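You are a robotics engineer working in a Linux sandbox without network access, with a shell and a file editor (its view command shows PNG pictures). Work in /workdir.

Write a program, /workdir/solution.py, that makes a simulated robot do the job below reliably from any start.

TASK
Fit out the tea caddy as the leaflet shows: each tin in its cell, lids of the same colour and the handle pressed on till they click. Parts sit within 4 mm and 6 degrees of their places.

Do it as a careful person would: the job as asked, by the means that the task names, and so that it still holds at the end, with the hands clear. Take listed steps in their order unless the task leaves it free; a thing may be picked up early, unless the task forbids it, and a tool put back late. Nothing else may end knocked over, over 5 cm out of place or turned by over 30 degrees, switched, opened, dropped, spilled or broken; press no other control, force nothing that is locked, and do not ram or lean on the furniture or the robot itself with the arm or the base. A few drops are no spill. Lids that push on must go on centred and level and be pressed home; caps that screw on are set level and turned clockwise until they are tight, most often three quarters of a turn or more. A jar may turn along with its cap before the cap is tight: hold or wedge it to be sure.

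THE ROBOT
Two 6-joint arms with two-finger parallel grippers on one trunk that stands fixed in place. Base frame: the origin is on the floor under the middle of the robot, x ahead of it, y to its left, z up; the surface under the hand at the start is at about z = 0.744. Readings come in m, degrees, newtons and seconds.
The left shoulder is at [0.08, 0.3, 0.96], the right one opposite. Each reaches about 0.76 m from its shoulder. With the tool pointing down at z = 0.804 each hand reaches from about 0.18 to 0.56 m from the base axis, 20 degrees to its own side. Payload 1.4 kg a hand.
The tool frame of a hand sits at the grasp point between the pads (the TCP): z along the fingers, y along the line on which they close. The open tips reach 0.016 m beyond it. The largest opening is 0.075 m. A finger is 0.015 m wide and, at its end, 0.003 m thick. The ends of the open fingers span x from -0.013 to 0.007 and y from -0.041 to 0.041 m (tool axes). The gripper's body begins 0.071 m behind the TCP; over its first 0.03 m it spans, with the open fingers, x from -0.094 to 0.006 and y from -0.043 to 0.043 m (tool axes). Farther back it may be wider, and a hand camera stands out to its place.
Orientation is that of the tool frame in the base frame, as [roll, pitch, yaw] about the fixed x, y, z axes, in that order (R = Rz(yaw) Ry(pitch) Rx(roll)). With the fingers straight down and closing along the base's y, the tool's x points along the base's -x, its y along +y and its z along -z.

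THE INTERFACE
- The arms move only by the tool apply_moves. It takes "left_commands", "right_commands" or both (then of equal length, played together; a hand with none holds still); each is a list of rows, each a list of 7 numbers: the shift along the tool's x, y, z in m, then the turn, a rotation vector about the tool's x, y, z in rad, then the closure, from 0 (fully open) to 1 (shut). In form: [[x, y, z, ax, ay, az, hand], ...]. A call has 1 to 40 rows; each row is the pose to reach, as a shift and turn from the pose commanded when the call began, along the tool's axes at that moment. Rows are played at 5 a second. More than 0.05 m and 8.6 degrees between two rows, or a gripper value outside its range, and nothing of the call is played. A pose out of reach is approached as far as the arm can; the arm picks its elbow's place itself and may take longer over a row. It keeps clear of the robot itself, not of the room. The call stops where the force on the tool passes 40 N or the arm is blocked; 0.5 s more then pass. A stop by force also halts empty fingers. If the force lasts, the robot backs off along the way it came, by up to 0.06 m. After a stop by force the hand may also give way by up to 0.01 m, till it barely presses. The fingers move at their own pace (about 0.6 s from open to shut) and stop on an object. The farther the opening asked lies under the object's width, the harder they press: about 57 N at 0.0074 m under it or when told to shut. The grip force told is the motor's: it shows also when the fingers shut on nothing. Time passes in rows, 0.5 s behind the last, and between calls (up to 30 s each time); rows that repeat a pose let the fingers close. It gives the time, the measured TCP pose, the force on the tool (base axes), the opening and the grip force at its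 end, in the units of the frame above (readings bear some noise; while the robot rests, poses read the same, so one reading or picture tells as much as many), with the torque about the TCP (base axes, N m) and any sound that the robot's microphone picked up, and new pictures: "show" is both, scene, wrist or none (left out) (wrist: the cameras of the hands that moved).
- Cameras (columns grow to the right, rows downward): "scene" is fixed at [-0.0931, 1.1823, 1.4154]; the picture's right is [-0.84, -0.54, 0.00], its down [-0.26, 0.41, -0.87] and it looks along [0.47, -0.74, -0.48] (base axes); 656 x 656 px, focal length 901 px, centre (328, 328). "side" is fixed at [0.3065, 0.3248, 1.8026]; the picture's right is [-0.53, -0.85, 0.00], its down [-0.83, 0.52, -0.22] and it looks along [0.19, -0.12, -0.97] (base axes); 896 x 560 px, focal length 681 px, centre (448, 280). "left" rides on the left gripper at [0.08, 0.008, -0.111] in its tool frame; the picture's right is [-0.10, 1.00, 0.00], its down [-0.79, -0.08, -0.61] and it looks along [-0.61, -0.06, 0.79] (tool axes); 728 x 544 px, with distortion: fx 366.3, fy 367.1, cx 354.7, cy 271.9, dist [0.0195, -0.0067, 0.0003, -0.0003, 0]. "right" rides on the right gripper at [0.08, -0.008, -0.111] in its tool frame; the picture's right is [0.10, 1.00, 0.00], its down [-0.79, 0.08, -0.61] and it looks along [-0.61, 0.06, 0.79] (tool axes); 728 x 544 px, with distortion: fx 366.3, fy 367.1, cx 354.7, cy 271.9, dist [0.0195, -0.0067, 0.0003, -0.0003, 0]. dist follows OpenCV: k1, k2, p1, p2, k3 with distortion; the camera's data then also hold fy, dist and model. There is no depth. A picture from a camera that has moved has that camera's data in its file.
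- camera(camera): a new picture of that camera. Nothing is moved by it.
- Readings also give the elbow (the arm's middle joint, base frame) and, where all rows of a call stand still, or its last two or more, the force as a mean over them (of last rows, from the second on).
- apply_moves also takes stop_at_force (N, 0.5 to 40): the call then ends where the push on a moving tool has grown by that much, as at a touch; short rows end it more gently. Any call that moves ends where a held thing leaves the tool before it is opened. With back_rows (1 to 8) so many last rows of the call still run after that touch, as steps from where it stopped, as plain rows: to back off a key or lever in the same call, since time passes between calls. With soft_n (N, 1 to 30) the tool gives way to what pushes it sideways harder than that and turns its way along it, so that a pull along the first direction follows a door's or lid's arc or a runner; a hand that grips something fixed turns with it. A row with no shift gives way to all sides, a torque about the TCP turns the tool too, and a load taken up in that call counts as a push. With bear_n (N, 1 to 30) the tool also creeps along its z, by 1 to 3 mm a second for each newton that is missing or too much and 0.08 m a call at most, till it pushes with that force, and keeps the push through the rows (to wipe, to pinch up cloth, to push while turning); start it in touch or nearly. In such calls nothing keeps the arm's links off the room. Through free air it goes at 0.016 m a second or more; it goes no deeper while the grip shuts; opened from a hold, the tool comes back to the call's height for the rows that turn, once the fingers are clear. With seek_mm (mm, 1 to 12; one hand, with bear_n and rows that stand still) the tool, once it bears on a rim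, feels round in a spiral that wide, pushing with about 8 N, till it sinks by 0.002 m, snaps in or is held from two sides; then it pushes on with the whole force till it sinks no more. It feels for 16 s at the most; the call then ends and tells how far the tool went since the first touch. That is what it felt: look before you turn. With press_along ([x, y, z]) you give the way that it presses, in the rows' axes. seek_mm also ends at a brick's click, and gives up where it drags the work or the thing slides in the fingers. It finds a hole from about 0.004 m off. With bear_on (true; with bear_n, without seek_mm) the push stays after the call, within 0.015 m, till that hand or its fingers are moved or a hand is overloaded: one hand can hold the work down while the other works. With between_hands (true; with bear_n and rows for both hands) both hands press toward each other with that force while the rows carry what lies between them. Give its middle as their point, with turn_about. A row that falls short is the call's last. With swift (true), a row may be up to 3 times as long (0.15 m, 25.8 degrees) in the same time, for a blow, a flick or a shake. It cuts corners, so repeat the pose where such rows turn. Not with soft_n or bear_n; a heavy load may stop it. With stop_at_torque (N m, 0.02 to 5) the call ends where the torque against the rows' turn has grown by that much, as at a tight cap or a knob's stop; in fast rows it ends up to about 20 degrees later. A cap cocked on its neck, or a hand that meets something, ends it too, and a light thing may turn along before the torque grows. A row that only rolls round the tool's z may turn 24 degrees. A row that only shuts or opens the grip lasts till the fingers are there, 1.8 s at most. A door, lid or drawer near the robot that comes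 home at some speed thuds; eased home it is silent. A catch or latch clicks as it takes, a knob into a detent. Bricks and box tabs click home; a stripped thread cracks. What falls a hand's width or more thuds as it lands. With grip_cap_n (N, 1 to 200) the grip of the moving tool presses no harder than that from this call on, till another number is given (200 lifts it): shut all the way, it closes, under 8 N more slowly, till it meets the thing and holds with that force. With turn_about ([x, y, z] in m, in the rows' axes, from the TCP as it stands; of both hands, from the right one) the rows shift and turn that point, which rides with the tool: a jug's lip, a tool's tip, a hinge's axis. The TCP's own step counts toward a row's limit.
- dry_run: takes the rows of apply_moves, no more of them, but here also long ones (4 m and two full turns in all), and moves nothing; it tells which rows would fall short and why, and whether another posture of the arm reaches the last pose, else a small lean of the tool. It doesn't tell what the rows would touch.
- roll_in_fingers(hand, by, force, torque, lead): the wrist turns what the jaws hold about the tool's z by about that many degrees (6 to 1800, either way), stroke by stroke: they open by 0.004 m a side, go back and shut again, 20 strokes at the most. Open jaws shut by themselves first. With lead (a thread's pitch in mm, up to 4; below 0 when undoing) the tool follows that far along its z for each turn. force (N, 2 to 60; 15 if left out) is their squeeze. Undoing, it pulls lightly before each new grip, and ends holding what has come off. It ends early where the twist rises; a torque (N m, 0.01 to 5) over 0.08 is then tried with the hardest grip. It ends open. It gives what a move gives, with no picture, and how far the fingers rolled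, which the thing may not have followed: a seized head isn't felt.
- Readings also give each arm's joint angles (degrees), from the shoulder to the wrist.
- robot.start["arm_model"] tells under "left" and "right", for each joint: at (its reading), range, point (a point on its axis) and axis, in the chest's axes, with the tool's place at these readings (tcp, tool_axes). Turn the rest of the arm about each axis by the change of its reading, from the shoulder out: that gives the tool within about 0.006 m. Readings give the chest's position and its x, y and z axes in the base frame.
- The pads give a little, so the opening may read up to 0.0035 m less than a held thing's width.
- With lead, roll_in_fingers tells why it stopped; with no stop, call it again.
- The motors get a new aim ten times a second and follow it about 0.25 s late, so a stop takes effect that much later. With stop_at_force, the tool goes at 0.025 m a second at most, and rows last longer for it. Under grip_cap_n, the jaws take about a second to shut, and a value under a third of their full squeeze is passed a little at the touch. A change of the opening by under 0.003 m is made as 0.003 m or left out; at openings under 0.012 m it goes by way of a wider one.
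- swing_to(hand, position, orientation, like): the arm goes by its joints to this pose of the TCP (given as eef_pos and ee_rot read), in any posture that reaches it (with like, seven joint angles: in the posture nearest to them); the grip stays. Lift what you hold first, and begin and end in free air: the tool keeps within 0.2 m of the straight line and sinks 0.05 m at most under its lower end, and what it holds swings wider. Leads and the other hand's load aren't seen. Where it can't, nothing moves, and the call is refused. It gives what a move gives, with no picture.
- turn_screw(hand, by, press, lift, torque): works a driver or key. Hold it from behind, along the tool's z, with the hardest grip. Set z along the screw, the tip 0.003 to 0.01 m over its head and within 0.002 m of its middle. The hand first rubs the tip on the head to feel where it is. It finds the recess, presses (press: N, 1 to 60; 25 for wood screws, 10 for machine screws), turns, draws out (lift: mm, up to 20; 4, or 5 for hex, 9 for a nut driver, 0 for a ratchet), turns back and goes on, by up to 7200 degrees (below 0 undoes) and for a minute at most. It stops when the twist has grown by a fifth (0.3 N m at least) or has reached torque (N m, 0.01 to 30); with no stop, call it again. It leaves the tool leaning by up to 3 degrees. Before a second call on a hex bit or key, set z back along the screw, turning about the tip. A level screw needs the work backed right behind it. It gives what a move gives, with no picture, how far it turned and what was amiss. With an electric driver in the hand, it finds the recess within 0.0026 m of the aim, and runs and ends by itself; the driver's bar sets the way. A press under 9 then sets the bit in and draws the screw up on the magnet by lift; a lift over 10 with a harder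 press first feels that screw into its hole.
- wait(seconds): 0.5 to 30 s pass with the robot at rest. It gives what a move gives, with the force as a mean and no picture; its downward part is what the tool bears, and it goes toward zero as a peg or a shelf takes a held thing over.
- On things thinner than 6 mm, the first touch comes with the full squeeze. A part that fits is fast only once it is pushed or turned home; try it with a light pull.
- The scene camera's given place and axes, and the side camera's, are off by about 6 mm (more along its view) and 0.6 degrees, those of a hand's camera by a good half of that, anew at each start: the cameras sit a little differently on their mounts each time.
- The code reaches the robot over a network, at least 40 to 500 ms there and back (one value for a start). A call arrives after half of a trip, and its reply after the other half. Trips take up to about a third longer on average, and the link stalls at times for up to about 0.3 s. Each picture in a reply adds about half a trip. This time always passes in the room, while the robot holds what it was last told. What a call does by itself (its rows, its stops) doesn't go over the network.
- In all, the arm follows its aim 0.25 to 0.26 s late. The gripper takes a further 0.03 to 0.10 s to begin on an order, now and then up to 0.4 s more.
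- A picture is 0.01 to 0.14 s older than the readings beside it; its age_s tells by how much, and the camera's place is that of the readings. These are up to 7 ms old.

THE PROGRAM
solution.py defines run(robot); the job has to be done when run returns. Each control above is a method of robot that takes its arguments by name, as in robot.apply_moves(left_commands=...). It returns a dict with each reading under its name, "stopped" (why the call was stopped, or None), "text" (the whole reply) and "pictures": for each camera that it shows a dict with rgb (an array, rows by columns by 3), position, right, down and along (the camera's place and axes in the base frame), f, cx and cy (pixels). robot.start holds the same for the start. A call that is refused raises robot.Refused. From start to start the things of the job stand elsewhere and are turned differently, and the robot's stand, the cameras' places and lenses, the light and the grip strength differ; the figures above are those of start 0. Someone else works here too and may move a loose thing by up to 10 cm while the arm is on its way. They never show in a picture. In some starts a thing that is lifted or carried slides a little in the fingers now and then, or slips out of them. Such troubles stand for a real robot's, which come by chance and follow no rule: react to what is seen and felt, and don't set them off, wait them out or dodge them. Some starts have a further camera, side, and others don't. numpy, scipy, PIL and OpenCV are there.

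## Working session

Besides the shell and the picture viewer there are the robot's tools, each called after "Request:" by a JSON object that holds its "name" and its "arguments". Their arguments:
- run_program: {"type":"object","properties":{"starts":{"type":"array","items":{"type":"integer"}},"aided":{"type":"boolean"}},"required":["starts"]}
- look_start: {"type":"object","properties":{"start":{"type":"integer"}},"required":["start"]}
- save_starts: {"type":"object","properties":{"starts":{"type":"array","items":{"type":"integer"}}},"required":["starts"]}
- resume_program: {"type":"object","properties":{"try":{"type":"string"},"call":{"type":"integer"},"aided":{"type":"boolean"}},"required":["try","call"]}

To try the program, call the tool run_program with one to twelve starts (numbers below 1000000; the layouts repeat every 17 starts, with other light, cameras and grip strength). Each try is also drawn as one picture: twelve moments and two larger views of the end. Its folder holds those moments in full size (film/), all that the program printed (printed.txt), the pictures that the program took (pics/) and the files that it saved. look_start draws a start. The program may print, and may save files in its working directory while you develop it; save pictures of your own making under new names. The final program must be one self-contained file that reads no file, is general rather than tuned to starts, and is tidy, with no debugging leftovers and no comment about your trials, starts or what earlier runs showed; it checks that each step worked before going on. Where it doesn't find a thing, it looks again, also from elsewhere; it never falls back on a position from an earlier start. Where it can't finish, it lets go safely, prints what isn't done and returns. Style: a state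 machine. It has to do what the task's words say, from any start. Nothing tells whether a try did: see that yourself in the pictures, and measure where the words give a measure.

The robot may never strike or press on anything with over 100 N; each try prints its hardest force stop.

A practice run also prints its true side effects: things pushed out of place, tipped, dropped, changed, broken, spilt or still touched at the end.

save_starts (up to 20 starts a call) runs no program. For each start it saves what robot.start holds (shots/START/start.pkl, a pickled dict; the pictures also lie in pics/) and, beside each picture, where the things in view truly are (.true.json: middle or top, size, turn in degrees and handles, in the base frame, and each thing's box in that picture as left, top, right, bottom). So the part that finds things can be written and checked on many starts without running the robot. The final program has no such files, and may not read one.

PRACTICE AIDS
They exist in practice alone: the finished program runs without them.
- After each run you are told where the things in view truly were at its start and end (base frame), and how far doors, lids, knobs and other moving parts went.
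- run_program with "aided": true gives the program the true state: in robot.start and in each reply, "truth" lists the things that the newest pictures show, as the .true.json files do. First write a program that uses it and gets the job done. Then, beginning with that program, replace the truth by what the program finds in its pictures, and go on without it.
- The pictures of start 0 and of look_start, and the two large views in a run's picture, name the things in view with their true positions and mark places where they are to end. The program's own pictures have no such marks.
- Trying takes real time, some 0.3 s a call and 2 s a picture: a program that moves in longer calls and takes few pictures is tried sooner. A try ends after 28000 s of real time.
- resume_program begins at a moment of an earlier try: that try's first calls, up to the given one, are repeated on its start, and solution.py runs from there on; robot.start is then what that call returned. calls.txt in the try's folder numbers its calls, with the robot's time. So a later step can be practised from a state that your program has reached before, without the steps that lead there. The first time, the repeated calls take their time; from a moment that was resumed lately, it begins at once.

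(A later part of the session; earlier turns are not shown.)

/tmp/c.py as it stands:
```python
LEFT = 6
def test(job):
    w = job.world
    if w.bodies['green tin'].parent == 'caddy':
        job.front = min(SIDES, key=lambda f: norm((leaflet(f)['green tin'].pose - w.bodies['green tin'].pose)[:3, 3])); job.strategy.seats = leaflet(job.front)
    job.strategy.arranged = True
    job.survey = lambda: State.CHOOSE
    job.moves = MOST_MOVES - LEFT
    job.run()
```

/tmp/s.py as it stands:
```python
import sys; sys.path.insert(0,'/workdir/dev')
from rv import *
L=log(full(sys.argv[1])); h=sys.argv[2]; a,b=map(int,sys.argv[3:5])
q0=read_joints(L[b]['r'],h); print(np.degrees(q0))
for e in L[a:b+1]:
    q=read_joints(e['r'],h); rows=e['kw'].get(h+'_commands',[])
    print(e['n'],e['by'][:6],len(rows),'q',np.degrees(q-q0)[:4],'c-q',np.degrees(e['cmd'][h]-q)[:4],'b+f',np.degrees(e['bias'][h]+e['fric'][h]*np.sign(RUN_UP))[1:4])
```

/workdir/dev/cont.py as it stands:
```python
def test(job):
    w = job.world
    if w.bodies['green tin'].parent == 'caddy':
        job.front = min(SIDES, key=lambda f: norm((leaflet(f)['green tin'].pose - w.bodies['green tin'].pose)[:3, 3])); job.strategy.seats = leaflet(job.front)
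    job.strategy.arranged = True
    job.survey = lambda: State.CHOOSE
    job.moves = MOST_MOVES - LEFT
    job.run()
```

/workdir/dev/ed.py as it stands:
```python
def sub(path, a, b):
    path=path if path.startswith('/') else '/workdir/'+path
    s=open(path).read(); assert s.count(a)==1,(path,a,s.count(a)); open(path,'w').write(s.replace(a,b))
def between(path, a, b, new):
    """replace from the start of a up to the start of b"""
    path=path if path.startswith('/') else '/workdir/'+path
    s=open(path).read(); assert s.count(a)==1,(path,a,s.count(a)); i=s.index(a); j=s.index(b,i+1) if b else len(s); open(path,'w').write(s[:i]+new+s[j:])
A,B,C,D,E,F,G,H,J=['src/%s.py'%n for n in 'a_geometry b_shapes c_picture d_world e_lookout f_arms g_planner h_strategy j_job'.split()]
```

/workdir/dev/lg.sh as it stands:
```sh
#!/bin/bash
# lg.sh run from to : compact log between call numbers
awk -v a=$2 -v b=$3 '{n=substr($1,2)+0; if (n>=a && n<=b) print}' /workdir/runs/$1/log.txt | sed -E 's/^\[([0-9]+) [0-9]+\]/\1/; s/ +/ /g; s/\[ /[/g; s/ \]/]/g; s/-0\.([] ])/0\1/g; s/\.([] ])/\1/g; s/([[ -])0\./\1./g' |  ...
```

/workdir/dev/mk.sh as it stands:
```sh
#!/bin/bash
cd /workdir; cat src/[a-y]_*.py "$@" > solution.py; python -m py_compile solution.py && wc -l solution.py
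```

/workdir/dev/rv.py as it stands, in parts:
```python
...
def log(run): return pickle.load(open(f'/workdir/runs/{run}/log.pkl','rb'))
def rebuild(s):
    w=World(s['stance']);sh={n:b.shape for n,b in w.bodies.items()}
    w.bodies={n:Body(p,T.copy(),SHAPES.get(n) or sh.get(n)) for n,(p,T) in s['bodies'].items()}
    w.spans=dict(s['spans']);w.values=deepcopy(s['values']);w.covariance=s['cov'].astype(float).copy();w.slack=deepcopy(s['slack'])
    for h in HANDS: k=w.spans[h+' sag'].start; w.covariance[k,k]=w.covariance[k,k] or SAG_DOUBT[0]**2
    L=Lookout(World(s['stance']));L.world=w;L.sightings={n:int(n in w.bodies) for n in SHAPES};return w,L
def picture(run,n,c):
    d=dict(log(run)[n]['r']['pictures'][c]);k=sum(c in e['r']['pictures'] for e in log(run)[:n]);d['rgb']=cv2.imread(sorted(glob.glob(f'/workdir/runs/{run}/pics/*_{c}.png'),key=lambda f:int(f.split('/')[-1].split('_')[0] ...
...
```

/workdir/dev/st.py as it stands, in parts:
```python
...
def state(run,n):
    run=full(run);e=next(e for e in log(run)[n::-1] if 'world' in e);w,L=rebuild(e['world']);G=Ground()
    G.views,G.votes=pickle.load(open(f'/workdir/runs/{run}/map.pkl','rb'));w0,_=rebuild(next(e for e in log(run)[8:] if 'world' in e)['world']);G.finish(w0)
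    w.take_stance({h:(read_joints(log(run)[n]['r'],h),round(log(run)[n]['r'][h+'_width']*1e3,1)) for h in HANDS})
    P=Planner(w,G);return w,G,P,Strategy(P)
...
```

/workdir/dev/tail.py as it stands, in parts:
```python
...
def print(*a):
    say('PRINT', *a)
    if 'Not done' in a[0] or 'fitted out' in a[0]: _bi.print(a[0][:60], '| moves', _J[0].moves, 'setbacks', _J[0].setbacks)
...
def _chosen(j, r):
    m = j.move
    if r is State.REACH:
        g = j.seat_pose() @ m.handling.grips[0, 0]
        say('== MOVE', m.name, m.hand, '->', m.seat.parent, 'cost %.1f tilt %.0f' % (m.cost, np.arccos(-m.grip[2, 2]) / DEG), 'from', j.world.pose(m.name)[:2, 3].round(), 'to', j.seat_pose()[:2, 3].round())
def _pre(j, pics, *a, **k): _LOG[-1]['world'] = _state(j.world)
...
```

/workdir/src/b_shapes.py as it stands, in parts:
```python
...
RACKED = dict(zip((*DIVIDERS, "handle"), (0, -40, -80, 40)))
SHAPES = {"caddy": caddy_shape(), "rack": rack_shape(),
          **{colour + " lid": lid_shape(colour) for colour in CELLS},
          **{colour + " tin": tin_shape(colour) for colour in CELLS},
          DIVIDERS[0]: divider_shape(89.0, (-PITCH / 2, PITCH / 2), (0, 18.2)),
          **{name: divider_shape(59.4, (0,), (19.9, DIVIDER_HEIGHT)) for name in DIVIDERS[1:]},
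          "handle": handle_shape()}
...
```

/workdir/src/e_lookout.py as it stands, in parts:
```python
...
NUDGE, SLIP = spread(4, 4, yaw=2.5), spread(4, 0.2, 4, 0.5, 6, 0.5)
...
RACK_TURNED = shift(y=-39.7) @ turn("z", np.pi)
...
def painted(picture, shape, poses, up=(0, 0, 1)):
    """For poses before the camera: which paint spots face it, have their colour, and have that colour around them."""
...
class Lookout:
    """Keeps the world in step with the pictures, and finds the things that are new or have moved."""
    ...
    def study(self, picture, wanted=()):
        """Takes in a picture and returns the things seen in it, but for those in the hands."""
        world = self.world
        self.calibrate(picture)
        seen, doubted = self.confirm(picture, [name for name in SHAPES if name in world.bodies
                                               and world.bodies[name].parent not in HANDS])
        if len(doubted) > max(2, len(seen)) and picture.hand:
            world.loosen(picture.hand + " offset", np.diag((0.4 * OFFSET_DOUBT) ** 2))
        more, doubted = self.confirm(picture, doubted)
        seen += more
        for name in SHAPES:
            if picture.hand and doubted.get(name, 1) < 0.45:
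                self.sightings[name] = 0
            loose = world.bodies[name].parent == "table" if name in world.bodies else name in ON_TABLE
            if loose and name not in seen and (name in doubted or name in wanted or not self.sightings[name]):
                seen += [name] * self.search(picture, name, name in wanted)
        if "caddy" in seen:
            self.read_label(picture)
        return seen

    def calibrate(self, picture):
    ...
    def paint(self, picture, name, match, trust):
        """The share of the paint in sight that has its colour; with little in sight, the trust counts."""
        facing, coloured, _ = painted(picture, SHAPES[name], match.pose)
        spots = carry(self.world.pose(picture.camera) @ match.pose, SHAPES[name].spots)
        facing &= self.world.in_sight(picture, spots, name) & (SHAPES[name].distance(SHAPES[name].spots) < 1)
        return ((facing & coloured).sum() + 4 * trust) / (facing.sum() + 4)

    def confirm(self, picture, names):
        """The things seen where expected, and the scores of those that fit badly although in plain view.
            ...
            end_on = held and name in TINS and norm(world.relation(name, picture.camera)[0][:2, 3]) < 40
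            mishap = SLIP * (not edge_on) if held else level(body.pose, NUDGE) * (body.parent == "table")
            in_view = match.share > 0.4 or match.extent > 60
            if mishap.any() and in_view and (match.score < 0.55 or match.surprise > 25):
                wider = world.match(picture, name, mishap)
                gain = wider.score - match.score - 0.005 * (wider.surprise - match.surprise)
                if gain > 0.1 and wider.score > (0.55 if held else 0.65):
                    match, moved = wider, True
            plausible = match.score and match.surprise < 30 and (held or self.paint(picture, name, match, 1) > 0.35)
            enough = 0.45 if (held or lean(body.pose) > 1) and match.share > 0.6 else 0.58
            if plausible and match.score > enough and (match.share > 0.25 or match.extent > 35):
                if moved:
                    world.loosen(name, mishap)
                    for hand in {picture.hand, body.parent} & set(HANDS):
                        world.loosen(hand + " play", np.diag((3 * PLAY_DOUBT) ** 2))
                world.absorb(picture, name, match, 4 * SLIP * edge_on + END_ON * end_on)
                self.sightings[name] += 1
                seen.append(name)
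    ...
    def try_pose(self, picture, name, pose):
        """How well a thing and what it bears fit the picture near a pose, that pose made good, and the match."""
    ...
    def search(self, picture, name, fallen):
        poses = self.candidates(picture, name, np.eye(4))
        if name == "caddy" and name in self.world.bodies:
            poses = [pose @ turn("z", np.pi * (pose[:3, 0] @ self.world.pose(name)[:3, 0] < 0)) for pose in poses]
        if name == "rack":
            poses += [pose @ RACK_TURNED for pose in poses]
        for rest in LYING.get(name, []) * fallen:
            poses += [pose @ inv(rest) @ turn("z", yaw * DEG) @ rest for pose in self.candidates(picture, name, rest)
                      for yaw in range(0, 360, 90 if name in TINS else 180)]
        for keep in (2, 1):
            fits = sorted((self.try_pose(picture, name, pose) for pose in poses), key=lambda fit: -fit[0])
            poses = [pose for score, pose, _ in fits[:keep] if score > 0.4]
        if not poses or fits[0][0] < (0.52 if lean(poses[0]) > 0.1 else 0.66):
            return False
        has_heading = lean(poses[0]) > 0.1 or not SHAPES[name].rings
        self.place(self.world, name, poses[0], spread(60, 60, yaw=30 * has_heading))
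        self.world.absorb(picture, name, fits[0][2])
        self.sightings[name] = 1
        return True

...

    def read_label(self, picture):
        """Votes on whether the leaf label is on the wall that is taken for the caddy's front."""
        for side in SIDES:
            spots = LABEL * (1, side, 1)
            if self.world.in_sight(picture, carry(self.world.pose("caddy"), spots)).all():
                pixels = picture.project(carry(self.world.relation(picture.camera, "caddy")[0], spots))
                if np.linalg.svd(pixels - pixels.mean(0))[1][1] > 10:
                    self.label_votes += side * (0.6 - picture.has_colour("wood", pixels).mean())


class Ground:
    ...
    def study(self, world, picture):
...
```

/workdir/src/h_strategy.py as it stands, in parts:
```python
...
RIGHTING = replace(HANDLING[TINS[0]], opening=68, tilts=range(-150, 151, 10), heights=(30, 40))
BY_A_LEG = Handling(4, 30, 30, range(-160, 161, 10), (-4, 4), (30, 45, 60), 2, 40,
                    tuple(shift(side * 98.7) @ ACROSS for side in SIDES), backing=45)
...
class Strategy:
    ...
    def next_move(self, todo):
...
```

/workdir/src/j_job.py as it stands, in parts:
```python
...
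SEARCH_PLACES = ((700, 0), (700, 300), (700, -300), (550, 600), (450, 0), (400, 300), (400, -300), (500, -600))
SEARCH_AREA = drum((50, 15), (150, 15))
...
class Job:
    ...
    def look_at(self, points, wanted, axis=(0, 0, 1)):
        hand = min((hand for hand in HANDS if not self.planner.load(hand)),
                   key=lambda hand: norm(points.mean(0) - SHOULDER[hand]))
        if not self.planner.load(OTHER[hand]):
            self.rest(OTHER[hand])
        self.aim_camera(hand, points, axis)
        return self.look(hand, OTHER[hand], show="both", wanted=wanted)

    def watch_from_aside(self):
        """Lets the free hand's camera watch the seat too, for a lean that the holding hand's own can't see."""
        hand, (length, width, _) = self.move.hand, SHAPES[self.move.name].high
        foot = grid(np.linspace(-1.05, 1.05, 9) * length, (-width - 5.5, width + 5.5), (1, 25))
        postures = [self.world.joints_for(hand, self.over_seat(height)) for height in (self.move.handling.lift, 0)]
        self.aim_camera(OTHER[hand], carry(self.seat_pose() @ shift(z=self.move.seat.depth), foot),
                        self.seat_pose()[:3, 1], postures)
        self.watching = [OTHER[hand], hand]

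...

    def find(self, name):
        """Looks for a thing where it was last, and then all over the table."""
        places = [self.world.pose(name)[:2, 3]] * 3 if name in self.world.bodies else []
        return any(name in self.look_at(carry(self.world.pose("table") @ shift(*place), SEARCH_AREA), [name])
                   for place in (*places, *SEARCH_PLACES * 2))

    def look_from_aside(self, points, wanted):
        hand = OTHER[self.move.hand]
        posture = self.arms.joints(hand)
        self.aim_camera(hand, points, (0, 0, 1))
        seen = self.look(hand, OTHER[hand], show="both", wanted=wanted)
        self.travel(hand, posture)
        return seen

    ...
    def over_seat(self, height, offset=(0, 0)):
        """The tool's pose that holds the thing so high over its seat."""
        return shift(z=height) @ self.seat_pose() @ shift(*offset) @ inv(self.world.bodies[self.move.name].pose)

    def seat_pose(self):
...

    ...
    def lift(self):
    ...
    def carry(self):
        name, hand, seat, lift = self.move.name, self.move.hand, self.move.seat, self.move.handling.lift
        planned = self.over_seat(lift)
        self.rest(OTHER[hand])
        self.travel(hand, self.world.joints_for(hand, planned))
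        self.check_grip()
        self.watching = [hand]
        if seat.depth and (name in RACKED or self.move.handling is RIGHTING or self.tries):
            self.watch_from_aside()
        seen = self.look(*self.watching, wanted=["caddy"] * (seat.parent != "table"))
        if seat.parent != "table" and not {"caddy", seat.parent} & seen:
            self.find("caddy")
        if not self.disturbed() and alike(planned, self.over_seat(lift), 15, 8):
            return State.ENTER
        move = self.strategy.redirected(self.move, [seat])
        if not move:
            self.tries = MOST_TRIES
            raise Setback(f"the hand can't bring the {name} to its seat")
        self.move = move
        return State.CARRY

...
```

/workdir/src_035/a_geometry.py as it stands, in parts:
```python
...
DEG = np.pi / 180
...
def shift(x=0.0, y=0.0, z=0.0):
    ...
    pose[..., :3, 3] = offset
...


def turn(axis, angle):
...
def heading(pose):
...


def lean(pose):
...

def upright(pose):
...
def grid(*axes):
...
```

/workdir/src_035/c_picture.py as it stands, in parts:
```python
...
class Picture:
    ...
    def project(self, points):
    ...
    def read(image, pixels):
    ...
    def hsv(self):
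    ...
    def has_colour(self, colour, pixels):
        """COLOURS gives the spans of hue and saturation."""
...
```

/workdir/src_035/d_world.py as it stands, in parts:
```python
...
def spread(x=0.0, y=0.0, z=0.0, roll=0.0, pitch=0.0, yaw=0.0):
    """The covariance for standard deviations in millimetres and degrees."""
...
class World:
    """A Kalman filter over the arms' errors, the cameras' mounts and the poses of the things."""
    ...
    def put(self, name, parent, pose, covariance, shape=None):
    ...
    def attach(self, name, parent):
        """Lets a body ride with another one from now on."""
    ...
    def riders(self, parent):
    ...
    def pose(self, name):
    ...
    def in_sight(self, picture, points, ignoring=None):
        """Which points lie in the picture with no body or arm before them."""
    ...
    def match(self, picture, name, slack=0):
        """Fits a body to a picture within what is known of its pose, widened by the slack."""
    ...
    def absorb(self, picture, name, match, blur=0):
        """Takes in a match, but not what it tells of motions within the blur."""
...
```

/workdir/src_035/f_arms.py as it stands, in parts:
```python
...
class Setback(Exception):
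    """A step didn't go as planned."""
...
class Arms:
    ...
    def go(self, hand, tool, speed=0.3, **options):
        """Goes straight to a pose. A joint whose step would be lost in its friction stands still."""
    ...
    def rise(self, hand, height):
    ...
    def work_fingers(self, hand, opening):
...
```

View /workdir/v/a.png

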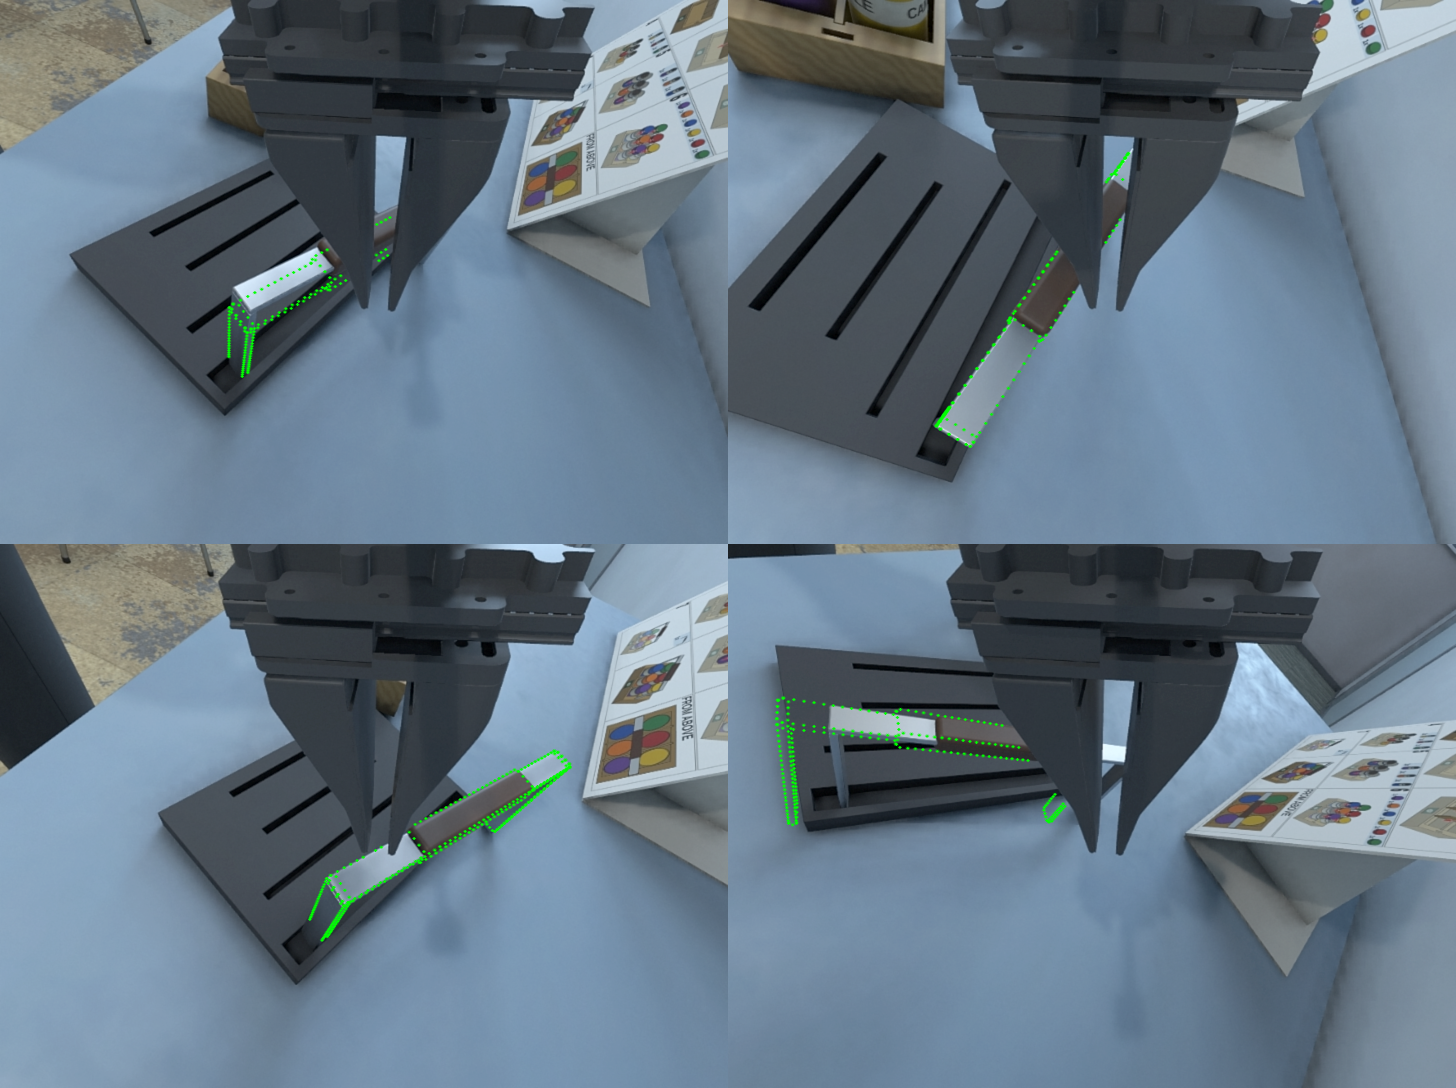

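```bash
cd /workdir; grep -n "hsv\|table_sat" src/c_picture.py | cut -c1-170 | head -4; cat > /tmp/hs4.py <<'EOF'
import sys,time; sys.path.insert(0,'/workdir/dev')
from rv import *
G=[];R=[];O=[]
for d in sorted(glob.glob('/workdir/runs/03[258]_start*')):
    run=d.split('/')[-1]; k=0
    for e in log(run)[:200]:
        if 'world' not in e or 'handle' not in e['world']['bodies'] or k>5: continue
        for c in e['r']['pictures']:
            w,L=rebuild(e['world']); p=picture(run,e['n'],c)
            if p.camera not in w.bodies: continue
            m=w.match(p,'handle')
            if m.score<.55: continue
            k+=1
            rgb=cv2.cvtColor(p.hsv,cv2.COLOR_HSV2RGB); warm=(rgb[...,0]-rgb[...,1])/(rgb[...,0]+rgb[...,1]+.05)
            allpx=grid(*(range(0,s,6) for s in p.size)); dk=allpx[p.has_colour('dark',allpx)].astype(int)
            dk=dk[p.hsv[dk[:,1],dk[:,0],2]<np.median(p.hsv[dk[:,1],dk[:,0],2])]
            ref=np.median(warm[dk[:,1],dk[:,0]])
            sp=SHAPES['handle'].spots; f=painted(p,SHAPES['handle'],m.pose)[0]&w.in_sight(p,carry(w.pose(p.camera)@m.pose,sp),'handle')
            px=p.project(carry(m.pose,sp[f])).round().astype(int); G+=list(warm[px[:,1],px[:,0]]-ref); O+=list(p.has_colour('brown',px))
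            sp=carry(w.pose('rack'),SHAPES['rack'].paint['dark']); sp=sp[w.in_sight(p,sp,'rack')]
            px=p.project(carry(inv(w.pose(p.camera)),sp)).round().astype(int); R+=list(warm[px[:,1],px[:,0]]-ref)
print(len(G),'old',np.mean(O),'grip',np.percentile(G,[2,5,10,25,50,90]).round(3),'rack',np.percentile(R,[10,50,75,90,95,98]).round(3))
EOF
OMP_NUM_THREADS=1 python - <<'EOF'
import numpy as np
exec(open('/tmp/hs4.py').read().replace("print(len(G)","np.set_printoptions(precision=3);print(len(G)"))
EOF
```

```text
61:    def hsv(self):
65:    def table_saturation(self):
66:        hue, saturation, _ = self.hsv[::8, ::8].reshape(-1, 3).T
72:        hue, saturation, value = self.hsv[row, column].T
1482 old 0.9527665317139001 grip [0.08  0.104 0.119 0.136 0.16  0.186] rack [-0.01   0.006  0.016  0.027  0.036  0.047]
```

```bash
cd /workdir/dev && python - <<'EOF'
from ed import *
sub(E,'''            plausible = match.score and match.surprise < 30 and (held or self.paint(picture, name, match, 1) > 0.35)
''','''            sure = held or name == "handle" and match.score > 0.58
            plausible = match.score and match.surprise < 30 and (sure or self.paint(picture, name, match, 1) > 0.35)
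''')
sub(E,'''(0.52 if lean(poses[0]) > 0.1 else 0.66)''','''(0.58 if name == "handle" else 0.52 if lean(poses[0]) > 0.1 else 0.66)''')
between(J,'    def find(','    def look_from_aside','''    def find(self, name):
        """Looks for a thing where it was last, from above and from the sides, and then all over the table."""
        views = [(place, (0, 0, 1)) for place in SEARCH_PLACES]
        if name in self.world.bodies:
            last = upright(self.world.pose(name))
            views[:0] = [(last[:2, 3], last[:3, axis]) for axis in (2, 1, 2, 0, 1)]
        return any(name in self.look_at(carry(self.world.pose("table") @ shift(*place), SEARCH_AREA), [name], axis)
                   for place, axis in views * 2)

''')
sub(E,'''        seen += more
        for name in SHAPES:''','''        seen += more
        if "rack" in seen and sum((part in doubted) - (part in seen) for part in world.riders("rack")) > 1:
            self.check_rack(picture)
        for name in SHAPES:''')
sub(E,'''    def read_label(''','''    def check_rack(self, picture):
        """The rack's plate looks the same either way round; what stands in it tells which way it is."""
        pose = self.world.bodies["rack"].pose
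        present, turned = (self.try_pose(picture, "rack", each) for each in (pose, pose @ RACK_TURNED))
        if turned[0] > max(present[0] + 0.08, 0.66):
            self.place(self.world, "rack", pose @ RACK_TURNED, NUDGE)
            self.world.absorb(picture, "rack", turned[2])

    def read_label(''')
EOF
cd /workdir; dev/mk.sh dev/tail.py; cat > /tmp/rk.py <<'EOF'
import sys,time; sys.path.insert(0,'/workdir/dev')
from rv import *
D=[]
for d in sorted(glob.glob('/workdir/runs/03[58]_start*')):
    run=d.split('/')[-1]; out=[]
    E=[e for e in log(run)[:20] if 'world' in e]
    for e in E[1:6]:
        for c in e['r']['pictures']:
            w,L=rebuild(e['world']); p=picture(run,e['n'],c); L.calibrate(p)
            if 'rack' not in w.bodies: continue
            seen,dbt=L.confirm(p,[n for n in SHAPES if n in w.bodies])
            if 'rack' in seen:
                T=w.bodies['rack'].pose; a,b=(L.try_pose(p,'rack',x)[0] for x in (T,T@RACK_TURNED)); v=sum((n in dbt)-(n in seen) for n in RACKED)
                if '152' in run or b>a-.0 and b>.6: out.append('%d%s %d %.2f %.2f'%(e['n'],c[0],v,a,b))
                if '152' not in run: D.append((v,a,b))
    if out: print(run,out)
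D=np.array(D); print(len(D),(D[:,0]>1).mean(),[round(x,2) for x in np.percentile(D[:,1],[5,25,50])],[round(x,2) for x in np.percentile(D[:,2],[50,90,99])])
EOF
OMP_NUM_THREADS=1 python /tmp/rk.py
```

```text
2446 solution.py
035_start134 ['12l -3 0.00 0.61']
038_start152 ['2r 1 0.00 0.91', '2l 0 0.00 0.00', '4r 3 0.40 0.83', '6r 1 0.54 0.90', '8r 1 0.59 0.76', '8l 2 0.00 0.83']
139 0.0 [np.float64(0.0), np.float64(0.0), np.float64(0.79)] [np.float64(0.42), np.float64(0.55), np.float64(0.62)]
```

```bash
cd /workdir/dev && python - <<'EOF'
from ed import *
sub(E,'''for part in world.riders("rack")) > 1:''','''for part in world.riders("rack")) > 0:''')
EOF
cd /workdir; dev/mk.sh dev/tail.py; export OMP_NUM_THREADS=1; (echo "LEFT = 8"; sed "s/    job.strategy.arranged = True/    job.strategy.arranged = True; w.attach('handle', 'table'); job.lookout.sightings['handle'] = 0/" dev/cont.py) > dev/cont_handle.py; cat > /tmp/hr.py <<'EOF'
import sys,time; sys.path.insert(0,'/workdir/dev')
from st import *
w,G,P,S=state('38_147',474); L=Lookout(World(w.stance)); L.world=w; L.sightings={n:2 for n in SHAPES}; w.attach('handle','table'); L.sightings['handle']=0
print(L.study(picture('038_start147',474,'right'),['handle'])[-1])
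S.arranged=True
for k in range(4):
    t=time.time(); m=S.next_move(['handle'])
    if not m: print('none',time.time()-t); break
    goal=w.pose(m.seat.parent)@m.seat.pose
    print(m.name,m.hand,m.seat.parent,'cost %.1f'%m.cost,'to',goal[:3,3].round(),'lean %d head %d'%(lean(goal)/DEG,heading(goal)/DEG),'tilts %d %d'%(180-lean(w.pose(m.name)@m.grip)/DEG,180-lean(goal@m.hold)/DEG),'%.0fs'%(time.time()-t))
    w.put(m.name,m.seat.parent,m.seat.pose,spread())
    if m.seat.depth: break
EOF
python /tmp/hr.py; python dev/res.py 38_147 472 dev/cont_handle.py
```

```text
2446 solution.py
handle
handle right table cost 18.1 to [ 294. -200.  746.] lean 90 head -42 tilts 26 40 2s
handle left table cost 4.5 to [490. 390. 737.] lean 0 head -177 tilts 50 40 2s
handle left caddy cost 0.2 to [493. 174. 761.] lean 0 head -112 tilts 0 0 0s
2470 solution.py
```

Request:
{"name": "resume_program", "arguments": {"try": "038_start147", "call": 472, "aided": true}}

```text
start 147: the program ran to its end; ended at 1450 s after 117 calls; force stops 0; side effects: none; picture: runs/039_start147/film.png
truly, at the start (base frame, m): tea caddy middle [0.54, 0.212, 0.761], turned -101.0 degrees; long divider middle [0.559, -0.073, 0.763], turned -93.0 degrees; short divider middle [0.479, -0.069, 0.763], turned -93.0 degrees; short divider middle [0.519, -0.071, 0.763], turned -93.0 degrees; green tea tin middle [0.605, 0.385, 0.774], turned -143.0 degrees; red tea tin middle [0.494, 0.48, 0.774], turned 117.0 degrees; yellow tea tin middle [0.424, 0.272, 0.774], turned 103.0 degrees; blue tea tin middle [0.381, 0.163, 0.774], turned -118.0 degrees; orange tea tin middle [0.734, 0.48, 0.774], turned 65.0 degrees; purple tea tin middle [0.588, 0.498, 0.774], turned -59.0 degrees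; green tin lid middle [0.41, 0.034, 0.746], turned 137.0 degrees; red tin lid middle [0.404, 0.383, 0.746], turned -28.0 degrees; yellow tin lid middle [0.669, 0.248, 0.746], turned -106.0 degrees; blue tin lid middle [0.365, -0.06, 0.746], turned -132.0 degrees; orange tin lid middle [0.33, -0.244, 0.746], turned -172.0 degrees; purple tin lid middle [0.306, 0.07, 0.746], turned -170.0 degrees
truly, at the end (base frame, m): tea caddy middle [0.493, 0.174, 0.761], turned -113.0 degrees; long divider middle [0.493, 0.174, 0.764], turned 67.0 degrees; short divider middle [0.505, 0.201, 0.764], turned -23.0 degrees; short divider middle [0.482, 0.146, 0.764], turned -23.0 degrees; green tea tin middle [0.541, 0.217, 0.78], turned -156.0 degrees; red tea tin middle [0.519, 0.166, 0.78], turned 75.0 degrees; yellow tea tin middle [0.496, 0.109, 0.78], turned -179.0 degrees; blue tea tin middle [0.49, 0.239, 0.78], turned -116.0 degrees; orange tea tin middle [0.463, 0.184, 0.78], turned 72.0 degrees; purple tea tin middle [0.441, 0.13, 0.78], turned -52.0 degrees; green tin lid middle [0.541, 0.217, 0.814], turned 84.0 degrees; red tin lid middle [0.519, 0.166, 0.814], turned 38.0 degrees; yellow tin lid middle [0.496, 0.109, 0.814], turned -130.0 degrees; blue tin lid middle [0.49, 0.239, 0.814], turned 169.0 degrees; orange tin lid middle [0.463, 0.184, 0.814], turned -105.0 degrees; purple tin lid middle [0.441, 0.13, 0.814], turned 167.0 degrees
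The caddy is fitted out. | moves 68 setbacks 0
```

```bash
cd /workdir; cp -r src src_039; grep -E "MOVE|PRINT|fingers|snap" runs/039_start147/log.txt | cut -c1-110; export OMP_NUM_THREADS=1; dev/mk.sh dev/tail.py; python dev/res.py 38_150 562 dev/cont_handle.py
```

```text
[5 1145] == MOVE handle right -> table cost 18.1 tilt 130 from [565. -64.] to [ 293. -199.]
[13 1170]   fingers 0.00 3.50 50.00
[21 1190]   fingers 30 30.40 0.10
[24 1195] == MOVE handle left -> table cost 4.5 tilt 40 from [ 294. -199.] to [480. 390.]
[32 1219]   fingers 0.00 3.20 49.80
[43 1256]   fingers 30 30.40 0.20
[46 1262] == MOVE handle left -> table cost 6.0 tilt 60 from [469. 306.] to [470. 380.]
[52 1278]   fingers 0.00 3.20 50.10
[63 1310]   fingers 30 30.40 0.10
[66 1316] == MOVE handle left -> caddy cost 0.2 tilt 0 from [470. 380.] to [490. 172.]
[74 1336]   fingers 0.00 18.40 49.60
[110 1430] REPLY None ['heard: snap']
[112 1434]   fingers 36 36.30 0.00
[117 1450] PRINT The caddy is fitted out.
2446 solution.py
2470 solution.py
```

View /workdir/runs/039_start147/film.png

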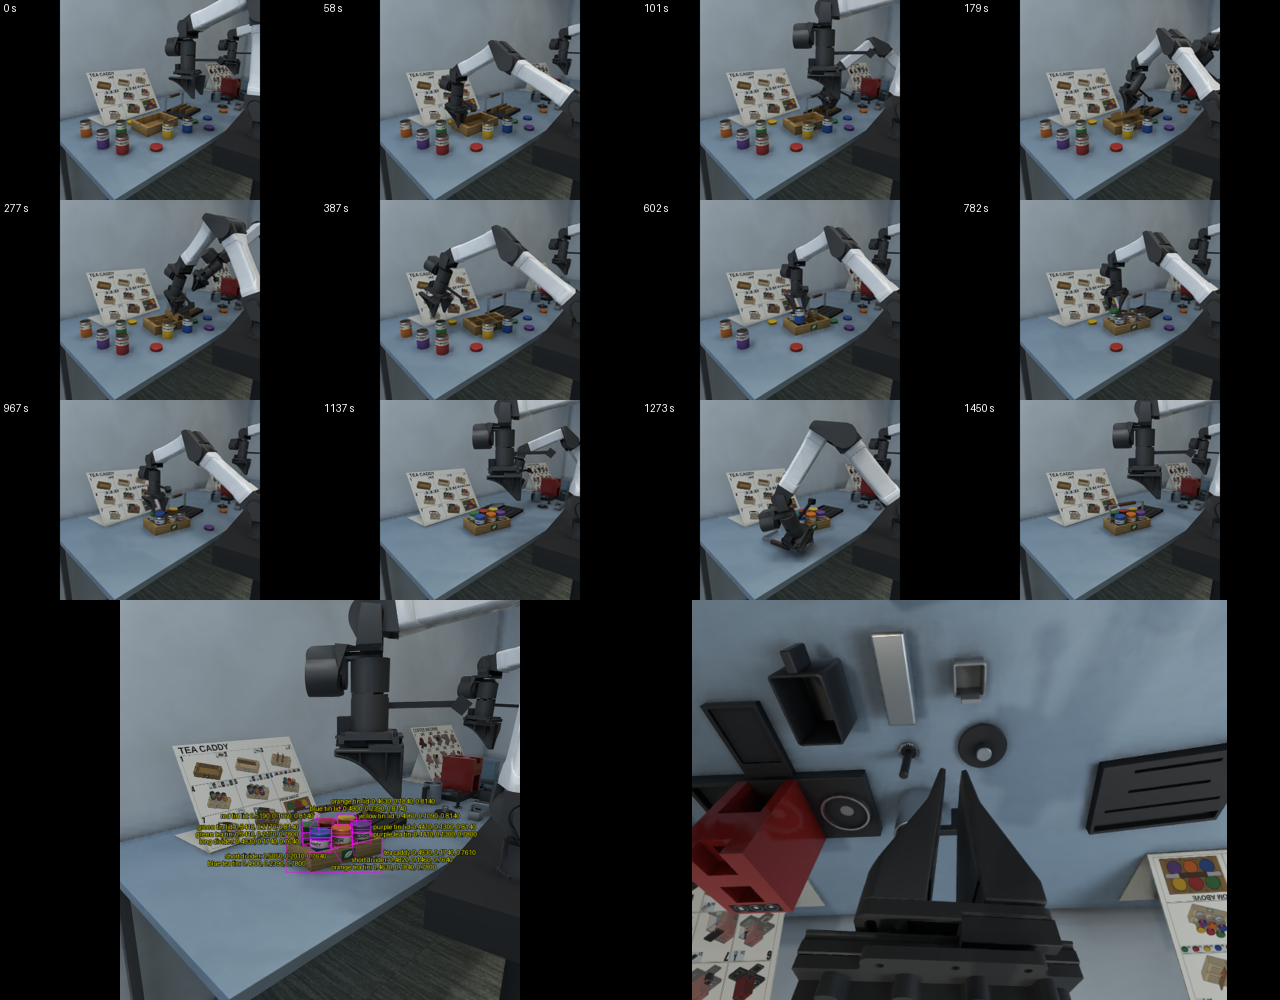

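```bash
cd /workdir; dev/lg.sh 039_start147 33 46 120 | grep -v -E "^[0-9]+ [A-Z]+$"; dev/lg.sh 039_start147 54 66 120 | grep -E "look|dip|go"
```

```text
33 go [6.6 -.9 9.5 0 -.9 -.2] 
37 look l ca ha 2 [0 11.2 32.7 0 11.9 33.6] lean [-.2 -4.7]
40 settle 3 .59 [-2.6 -.6 -3.6 -.3 .3 .1]
41 dip [.7 .1 .7 .7 -.2 1] lean [-.1 -.4]
42 push [0 0 0] felt [1.5, 1.1, .9] [1.2 -.1 1.1 1.1 -.3 1.7] lean [-.2 -.3]
43 fingers 30 30.40 .20
44 go [-.5 .6 .9 .1 -.1 0] [0 0 0 0 0 0] lean [0 0]
45 go [.4 0 1.4 0 0 0] [0 0 0 0 0 0] lean [0 0]
46 look lr ca ra ha 3 
46 == MOVE handle left -> table cost 6.0 tilt 60 from [469 306] to [470 380]
56 look l ca ha 3 [-.6 -.1 37.2 -.6 -.1 35.9] lean [.4 .3]
61 dip [-.6 .6 .9 -.6 .7 .5] lean [.1 .3]
64 go [-2 -.8 -2.4 .2 .1 .1] [0 0 0 0 0 0] lean [0 0]
65 go [2.6 -.1 .7 0 -.2 0] [0 0 0 0 0 0] lean [0 0]
66 look lr ca ra ha 4 [-.1 .6 .4 -.1 .5 .2] lean [0 .1]
```

Request:
{"name": "resume_program", "arguments": {"try": "038_start150", "call": 562, "aided": true}}

```text
start 150: the program ran to its end; ended at 1593 s after 42 calls; force stops 0; side effects: none; picture: runs/040_start150/film.png
truly, at the start (base frame, m): tea caddy middle [0.725, 0.168, 0.759], turned -111.0 degrees; long divider middle [0.564, -0.251, 0.761], turned -123.0 degrees; short divider middle [0.497, -0.208, 0.761], turned -123.0 degrees; short divider middle [0.531, -0.23, 0.761], turned -123.0 degrees; green tea tin middle [0.443, 0.258, 0.773], turned 3.0 degrees; red tea tin middle [0.588, 0.374, 0.773], turned 49.0 degrees; yellow tea tin middle [0.473, 0.334, 0.773], turned -110.0 degrees; blue tea tin middle [0.598, 0.205, 0.773], turned 143.0 degrees; orange tea tin middle [0.736, 0.361, 0.773], turned 58.0 degrees; purple tea tin middle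 [0.527, 0.083, 0.773], turned 169.0 degrees; green tin lid middle [0.378, -0.247, 0.744], turned -159.0 degrees; red tin lid middle [0.434, 0.09, 0.744], turned 77.0 degrees; yellow tin lid middle [0.382, -0.03, 0.744], turned 7.0 degrees; blue tin lid middle [0.544, -0.047, 0.744], turned -38.0 degrees; orange tin lid middle [0.718, -0.256, 0.744], turned -121.0 degrees; purple tin lid middle [0.399, -0.157, 0.744], turned -134.0 degrees
truly, at the end (base frame, m): tea caddy middle [0.51, 0.023, 0.759], turned -98.0 degrees; long divider middle [0.509, 0.023, 0.762], turned -98.0 degrees; short divider middle [0.513, 0.052, 0.762], turned 172.0 degrees; short divider middle [0.505, -0.007, 0.762], turned 172.0 degrees; green tea tin middle [0.545, 0.079, 0.779], turned 178.0 degrees; red tea tin middle [0.539, 0.021, 0.779], turned -20.0 degrees; yellow tea tin middle [0.528, -0.039, 0.779], turned -180.0 degrees; blue tea tin middle [0.487, 0.086, 0.779], turned 136.0 degrees; orange tea tin middle [0.478, 0.024, 0.779], turned 91.0 degrees; purple tea tin middle [0.47, -0.03, 0.779], turned 130.0 degrees; green tin lid middle [0.545, 0.079, 0.812], turned -129.0 degrees; red tin lid middle [0.539, 0.021, 0.812], turned 24.0 degrees; yellow tin lid middle [0.528, -0.039, 0.812], turned 9.0 degrees; blue tin lid middle [0.487, 0.086, 0.812], turned -16.0 degrees; orange tin lid middle [0.478, 0.024, 0.812], turned -110.0 degrees; purple tin lid middle [0.47, -0.03, 0.812], turned -122.0 degrees
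The caddy is fitted out. | moves 65 setbacks 0
```

```bash
cd /workdir/dev && python - <<'EOF'
from ed import *
sub(J,'''                        self.seat_pose()[:3, 1], postures)''','''                        self.over_seat(0)[:3, 1], postures)''')
sub(J,'''        if seat.depth and (name in RACKED or self.move.handling is RIGHTING or self.tries):''','''        if name in RACKED or seat.depth and (self.move.handling is RIGHTING or self.tries):''')
EOF
cd /workdir; export OMP_NUM_THREADS=1; grep -E "MOVE|PRINT|snap" runs/040_start150/log.txt | cut -c1-100; cat > dev/drop.sh <<'EOF'
#!/bin/bash
# drop.sh RUN_START dy lean : resume build that lets the handle go over the rack, shifted and leaning; prints the call
cd /workdir; export OMP_NUM_THREADS=1; d=$(printf 'runs/%03d_start%s' ${1%_*} ${1#*_})
n=$(grep -m1 "== MOVE handle" $d/log.txt | sed 's/^\[\([0-9]*\).*/\1/')
dev/mk.sh dev/tail.py >/dev/null
(echo "LEFT = 10"; sed "s/^    job.run()/    lift = job.lift\n    def once():\n        job.lift = lift; lift(); h = job.move.hand; T = w.pose('handle'); s = np.sign(T[:3, 1] @ w.pose('rack')[:3, 1])\n        job.arms.go(h, T @ shift(y=s * $2) @ turn('x', -s * $3 * DEG) @ inv(w.bodies['handle'].pose)); job.arms.work_fingers(h, 74); job.arms.rise(h, 50); job.arms.work_fingers(h, 8)\n        raise Setback('dropped')\n    job.lift = once\n    job.run()/" dev/cont.py) > /tmp/c.py
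python dev/res.py $1 $n /tmp/c.py; echo call $n
EOF
chmod +x dev/drop.sh; dev/drop.sh 38_148 -22 -14
```

```text
[7 1492] == MOVE handle right -> caddy cost 1.2 tilt 40 from [ 600. -268.] to [510.  21.]
[35 1574] REPLY None ['heard: snap']
[42 1592] PRINT The caddy is fitted out.
2476 solution.py
call 521
```

Request:
{"name": "resume_program", "arguments": {"try": "038_start148", "call": 521, "aided": true}}

```text
start 148: the program ran to its end; ended at 1395 s after 73 calls; force stops 0; side effects: none; picture: runs/041_start148/film.png
truly, at the start (base frame, m): tea caddy middle [0.536, 0.145, 0.754], turned -81.0 degrees; long divider middle [0.663, -0.119, 0.756], turned -65.0 degrees; short divider middle [0.59, -0.153, 0.756], turned -65.0 degrees; short divider middle [0.627, -0.136, 0.756], turned -65.0 degrees; green tea tin middle [0.435, 0.392, 0.767], turned -107.0 degrees; red tea tin middle [0.522, 0.357, 0.767], turned 16.0 degrees; yellow tea tin middle [0.451, 0.311, 0.767], turned 161.0 degrees; blue tea tin middle [0.692, 0.19, 0.767], turned -87.0 degrees; orange tea tin middle [0.352, 0.333, 0.767], turned 62.0 degrees; purple tea tin middle [0.626, 0.325, 0.767], turned 166.0 degrees; green tin lid middle [0.418, 0.054, 0.739], turned 116.0 degrees; red tin lid middle [0.327, 0.232, 0.739], turned -133.0 degrees; yellow tin lid middle [0.386, 0.146, 0.739], turned -61.0 degrees; blue tin lid middle [0.442, -0.215, 0.739], turned -12.0 degrees; orange tin lid middle [0.484, -0.068, 0.739], turned -163.0 degrees; purple tin lid middle [0.386, -0.09, 0.739], turned 180.0 degrees
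truly, at the end (base frame, m): tea caddy middle [0.524, 0.149, 0.754], turned -81.0 degrees; long divider middle [0.523, 0.149, 0.757], turned -81.0 degrees; short divider middle [0.528, 0.12, 0.757], turned 9.0 degrees; short divider middle [0.519, 0.178, 0.757], turned 9.0 degrees; green tea tin middle [0.541, 0.212, 0.773], turned -107.0 degrees; red tea tin middle [0.55, 0.155, 0.773], turned 5.0 degrees; yellow tea tin middle [0.56, 0.097, 0.773], turned 131.0 degrees; blue tea tin middle [0.484, 0.204, 0.773], turned -88.0 degrees; orange tea tin middle [0.493, 0.144, 0.773], turned 40.0 degrees; purple tea tin middle [0.502, 0.086, 0.773], turned 145.0 degrees; green tin lid middle [0.541, 0.212, 0.807], turned 75.0 degrees; red tin lid middle [0.55, 0.155, 0.807], turned 126.0 degrees; yellow tin lid middle [0.56, 0.097, 0.807], turned -62.0 degrees; blue tin lid middle [0.484, 0.204, 0.807], turned 17.0 degrees; orange tin lid middle [0.493, 0.144, 0.807], turned 65.0 degrees; purple tin lid middle [0.502, 0.086, 0.807], turned -162.0 degrees
The caddy is fitted out. | moves 63 setbacks 1
```

```bash
cd /workdir; grep -E "MOVE|PRINT|snap|Error" runs/041_start148/log.txt | cut -c1-110 | head -20
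```

```text
[3 1196] == MOVE handle left -> caddy cost 3.5 tilt 50 from [ 583. -153.] to [524. 149.]
[17 1234] PRINT LIFT: dropped
[29 1282] == MOVE handle left -> caddy cost 1.7 tilt 40 from [ 559. -150.] to [525. 150.]
[66 1378] REPLY None ['heard: snap']
[73 1394] PRINT The caddy is fitted out.
```

```bash
cd /workdir; dev/drop.sh 38_157 -14 -30
```

```text
2476 solution.py
call 470
```

Request:
{"name": "resume_program", "arguments": {"try": "038_start157", "call": 470, "aided": true}}

```text
start 157: the program ran to its end; ended at 1389 s after 86 calls; force stops 0; side effects: none; picture: runs/042_start157/film.png
truly, at the start (base frame, m): tea caddy middle [0.498, 0.125, 0.759], turned -80.0 degrees; long divider middle [0.689, -0.091, 0.761], turned -84.0 degrees; short divider middle [0.609, -0.099, 0.761], turned -84.0 degrees; short divider middle [0.649, -0.095, 0.761], turned -84.0 degrees; green tea tin middle [0.45, 0.468, 0.773], turned 117.0 degrees; red tea tin middle [0.429, 0.272, 0.773], turned -7.0 degrees; yellow tea tin middle [0.358, 0.481, 0.773], turned 75.0 degrees; blue tea tin middle [0.559, 0.297, 0.773], turned 87.0 degrees; orange tea tin middle [0.338, 0.374, 0.773], turned -106.0 degrees; purple tea tin middle [0.546, 0.421, 0.773], turned -141.0 degrees; green tin lid middle [0.623, 0.223, 0.744], turned -57.0 degrees; red tin lid middle [0.237, 0.469, 0.744], turned -171.0 degrees; yellow tin lid middle [0.425, -0.077, 0.744], turned -23.0 degrees; blue tin lid middle [0.337, -0.114, 0.744], turned -34.0 degrees; orange tin lid middle [0.486, -0.213, 0.744], turned -107.0 degrees; purple tin lid middle [0.244, 0.383, 0.744], turned 91.0 degrees
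truly, at the end (base frame, m): tea caddy middle [0.496, 0.126, 0.759], turned -80.0 degrees; long divider middle [0.495, 0.126, 0.762], turned -80.0 degrees; short divider middle [0.49, 0.155, 0.762], turned 10.0 degrees; short divider middle [0.501, 0.097, 0.762], turned 10.0 degrees; green tea tin middle [0.512, 0.19, 0.779], turned 91.0 degrees; red tea tin middle [0.522, 0.133, 0.779], turned 3.0 degrees; yellow tea tin middle [0.532, 0.075, 0.779], turned 14.0 degrees; blue tea tin middle [0.454, 0.179, 0.779], turned 146.0 degrees; orange tea tin middle [0.464, 0.122, 0.779], turned -5.0 degrees; purple tea tin middle [0.475, 0.063, 0.779], turned -32.0 degrees; green tin lid middle [0.512, 0.19, 0.812], turned -87.0 degrees; red tin lid middle [0.522, 0.133, 0.812], turned -61.0 degrees; yellow tin lid middle [0.532, 0.075, 0.812], turned -22.0 degrees; blue tin lid middle [0.454, 0.179, 0.812], turned 176.0 degrees; orange tin lid middle [0.464, 0.122, 0.812], turned 21.0 degrees; purple tin lid middle [0.475, 0.063, 0.812], turned -79.0 degrees
The caddy is fitted out. | moves 65 setbacks 1
```

```bash
cd /workdir; grep -E "MOVE|PRINT|snap|Error" runs/042_start157/log.txt | cut -c1-110 | head -20
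```

```text
[3 1163] == MOVE handle left -> caddy cost 2.3 tilt 50 from [ 534. -107.] to [496. 124.]
[17 1200] PRINT LIFT: the arm fell short
[21 1213] == MOVE handle right -> table cost 5.0 tilt 40 from [ 544. -100.] to [340. 190.]
[41 1271] == MOVE handle left -> caddy cost 0.3 tilt 15 from [340. 190.] to [494. 125.]
[45 1283] == MOVE handle left -> caddy cost 0.9 tilt 35 from [343. 182.] to [494. 125.]
[79 1370] REPLY None ['heard: snap']
[86 1388] PRINT The caddy is fitted out.
```

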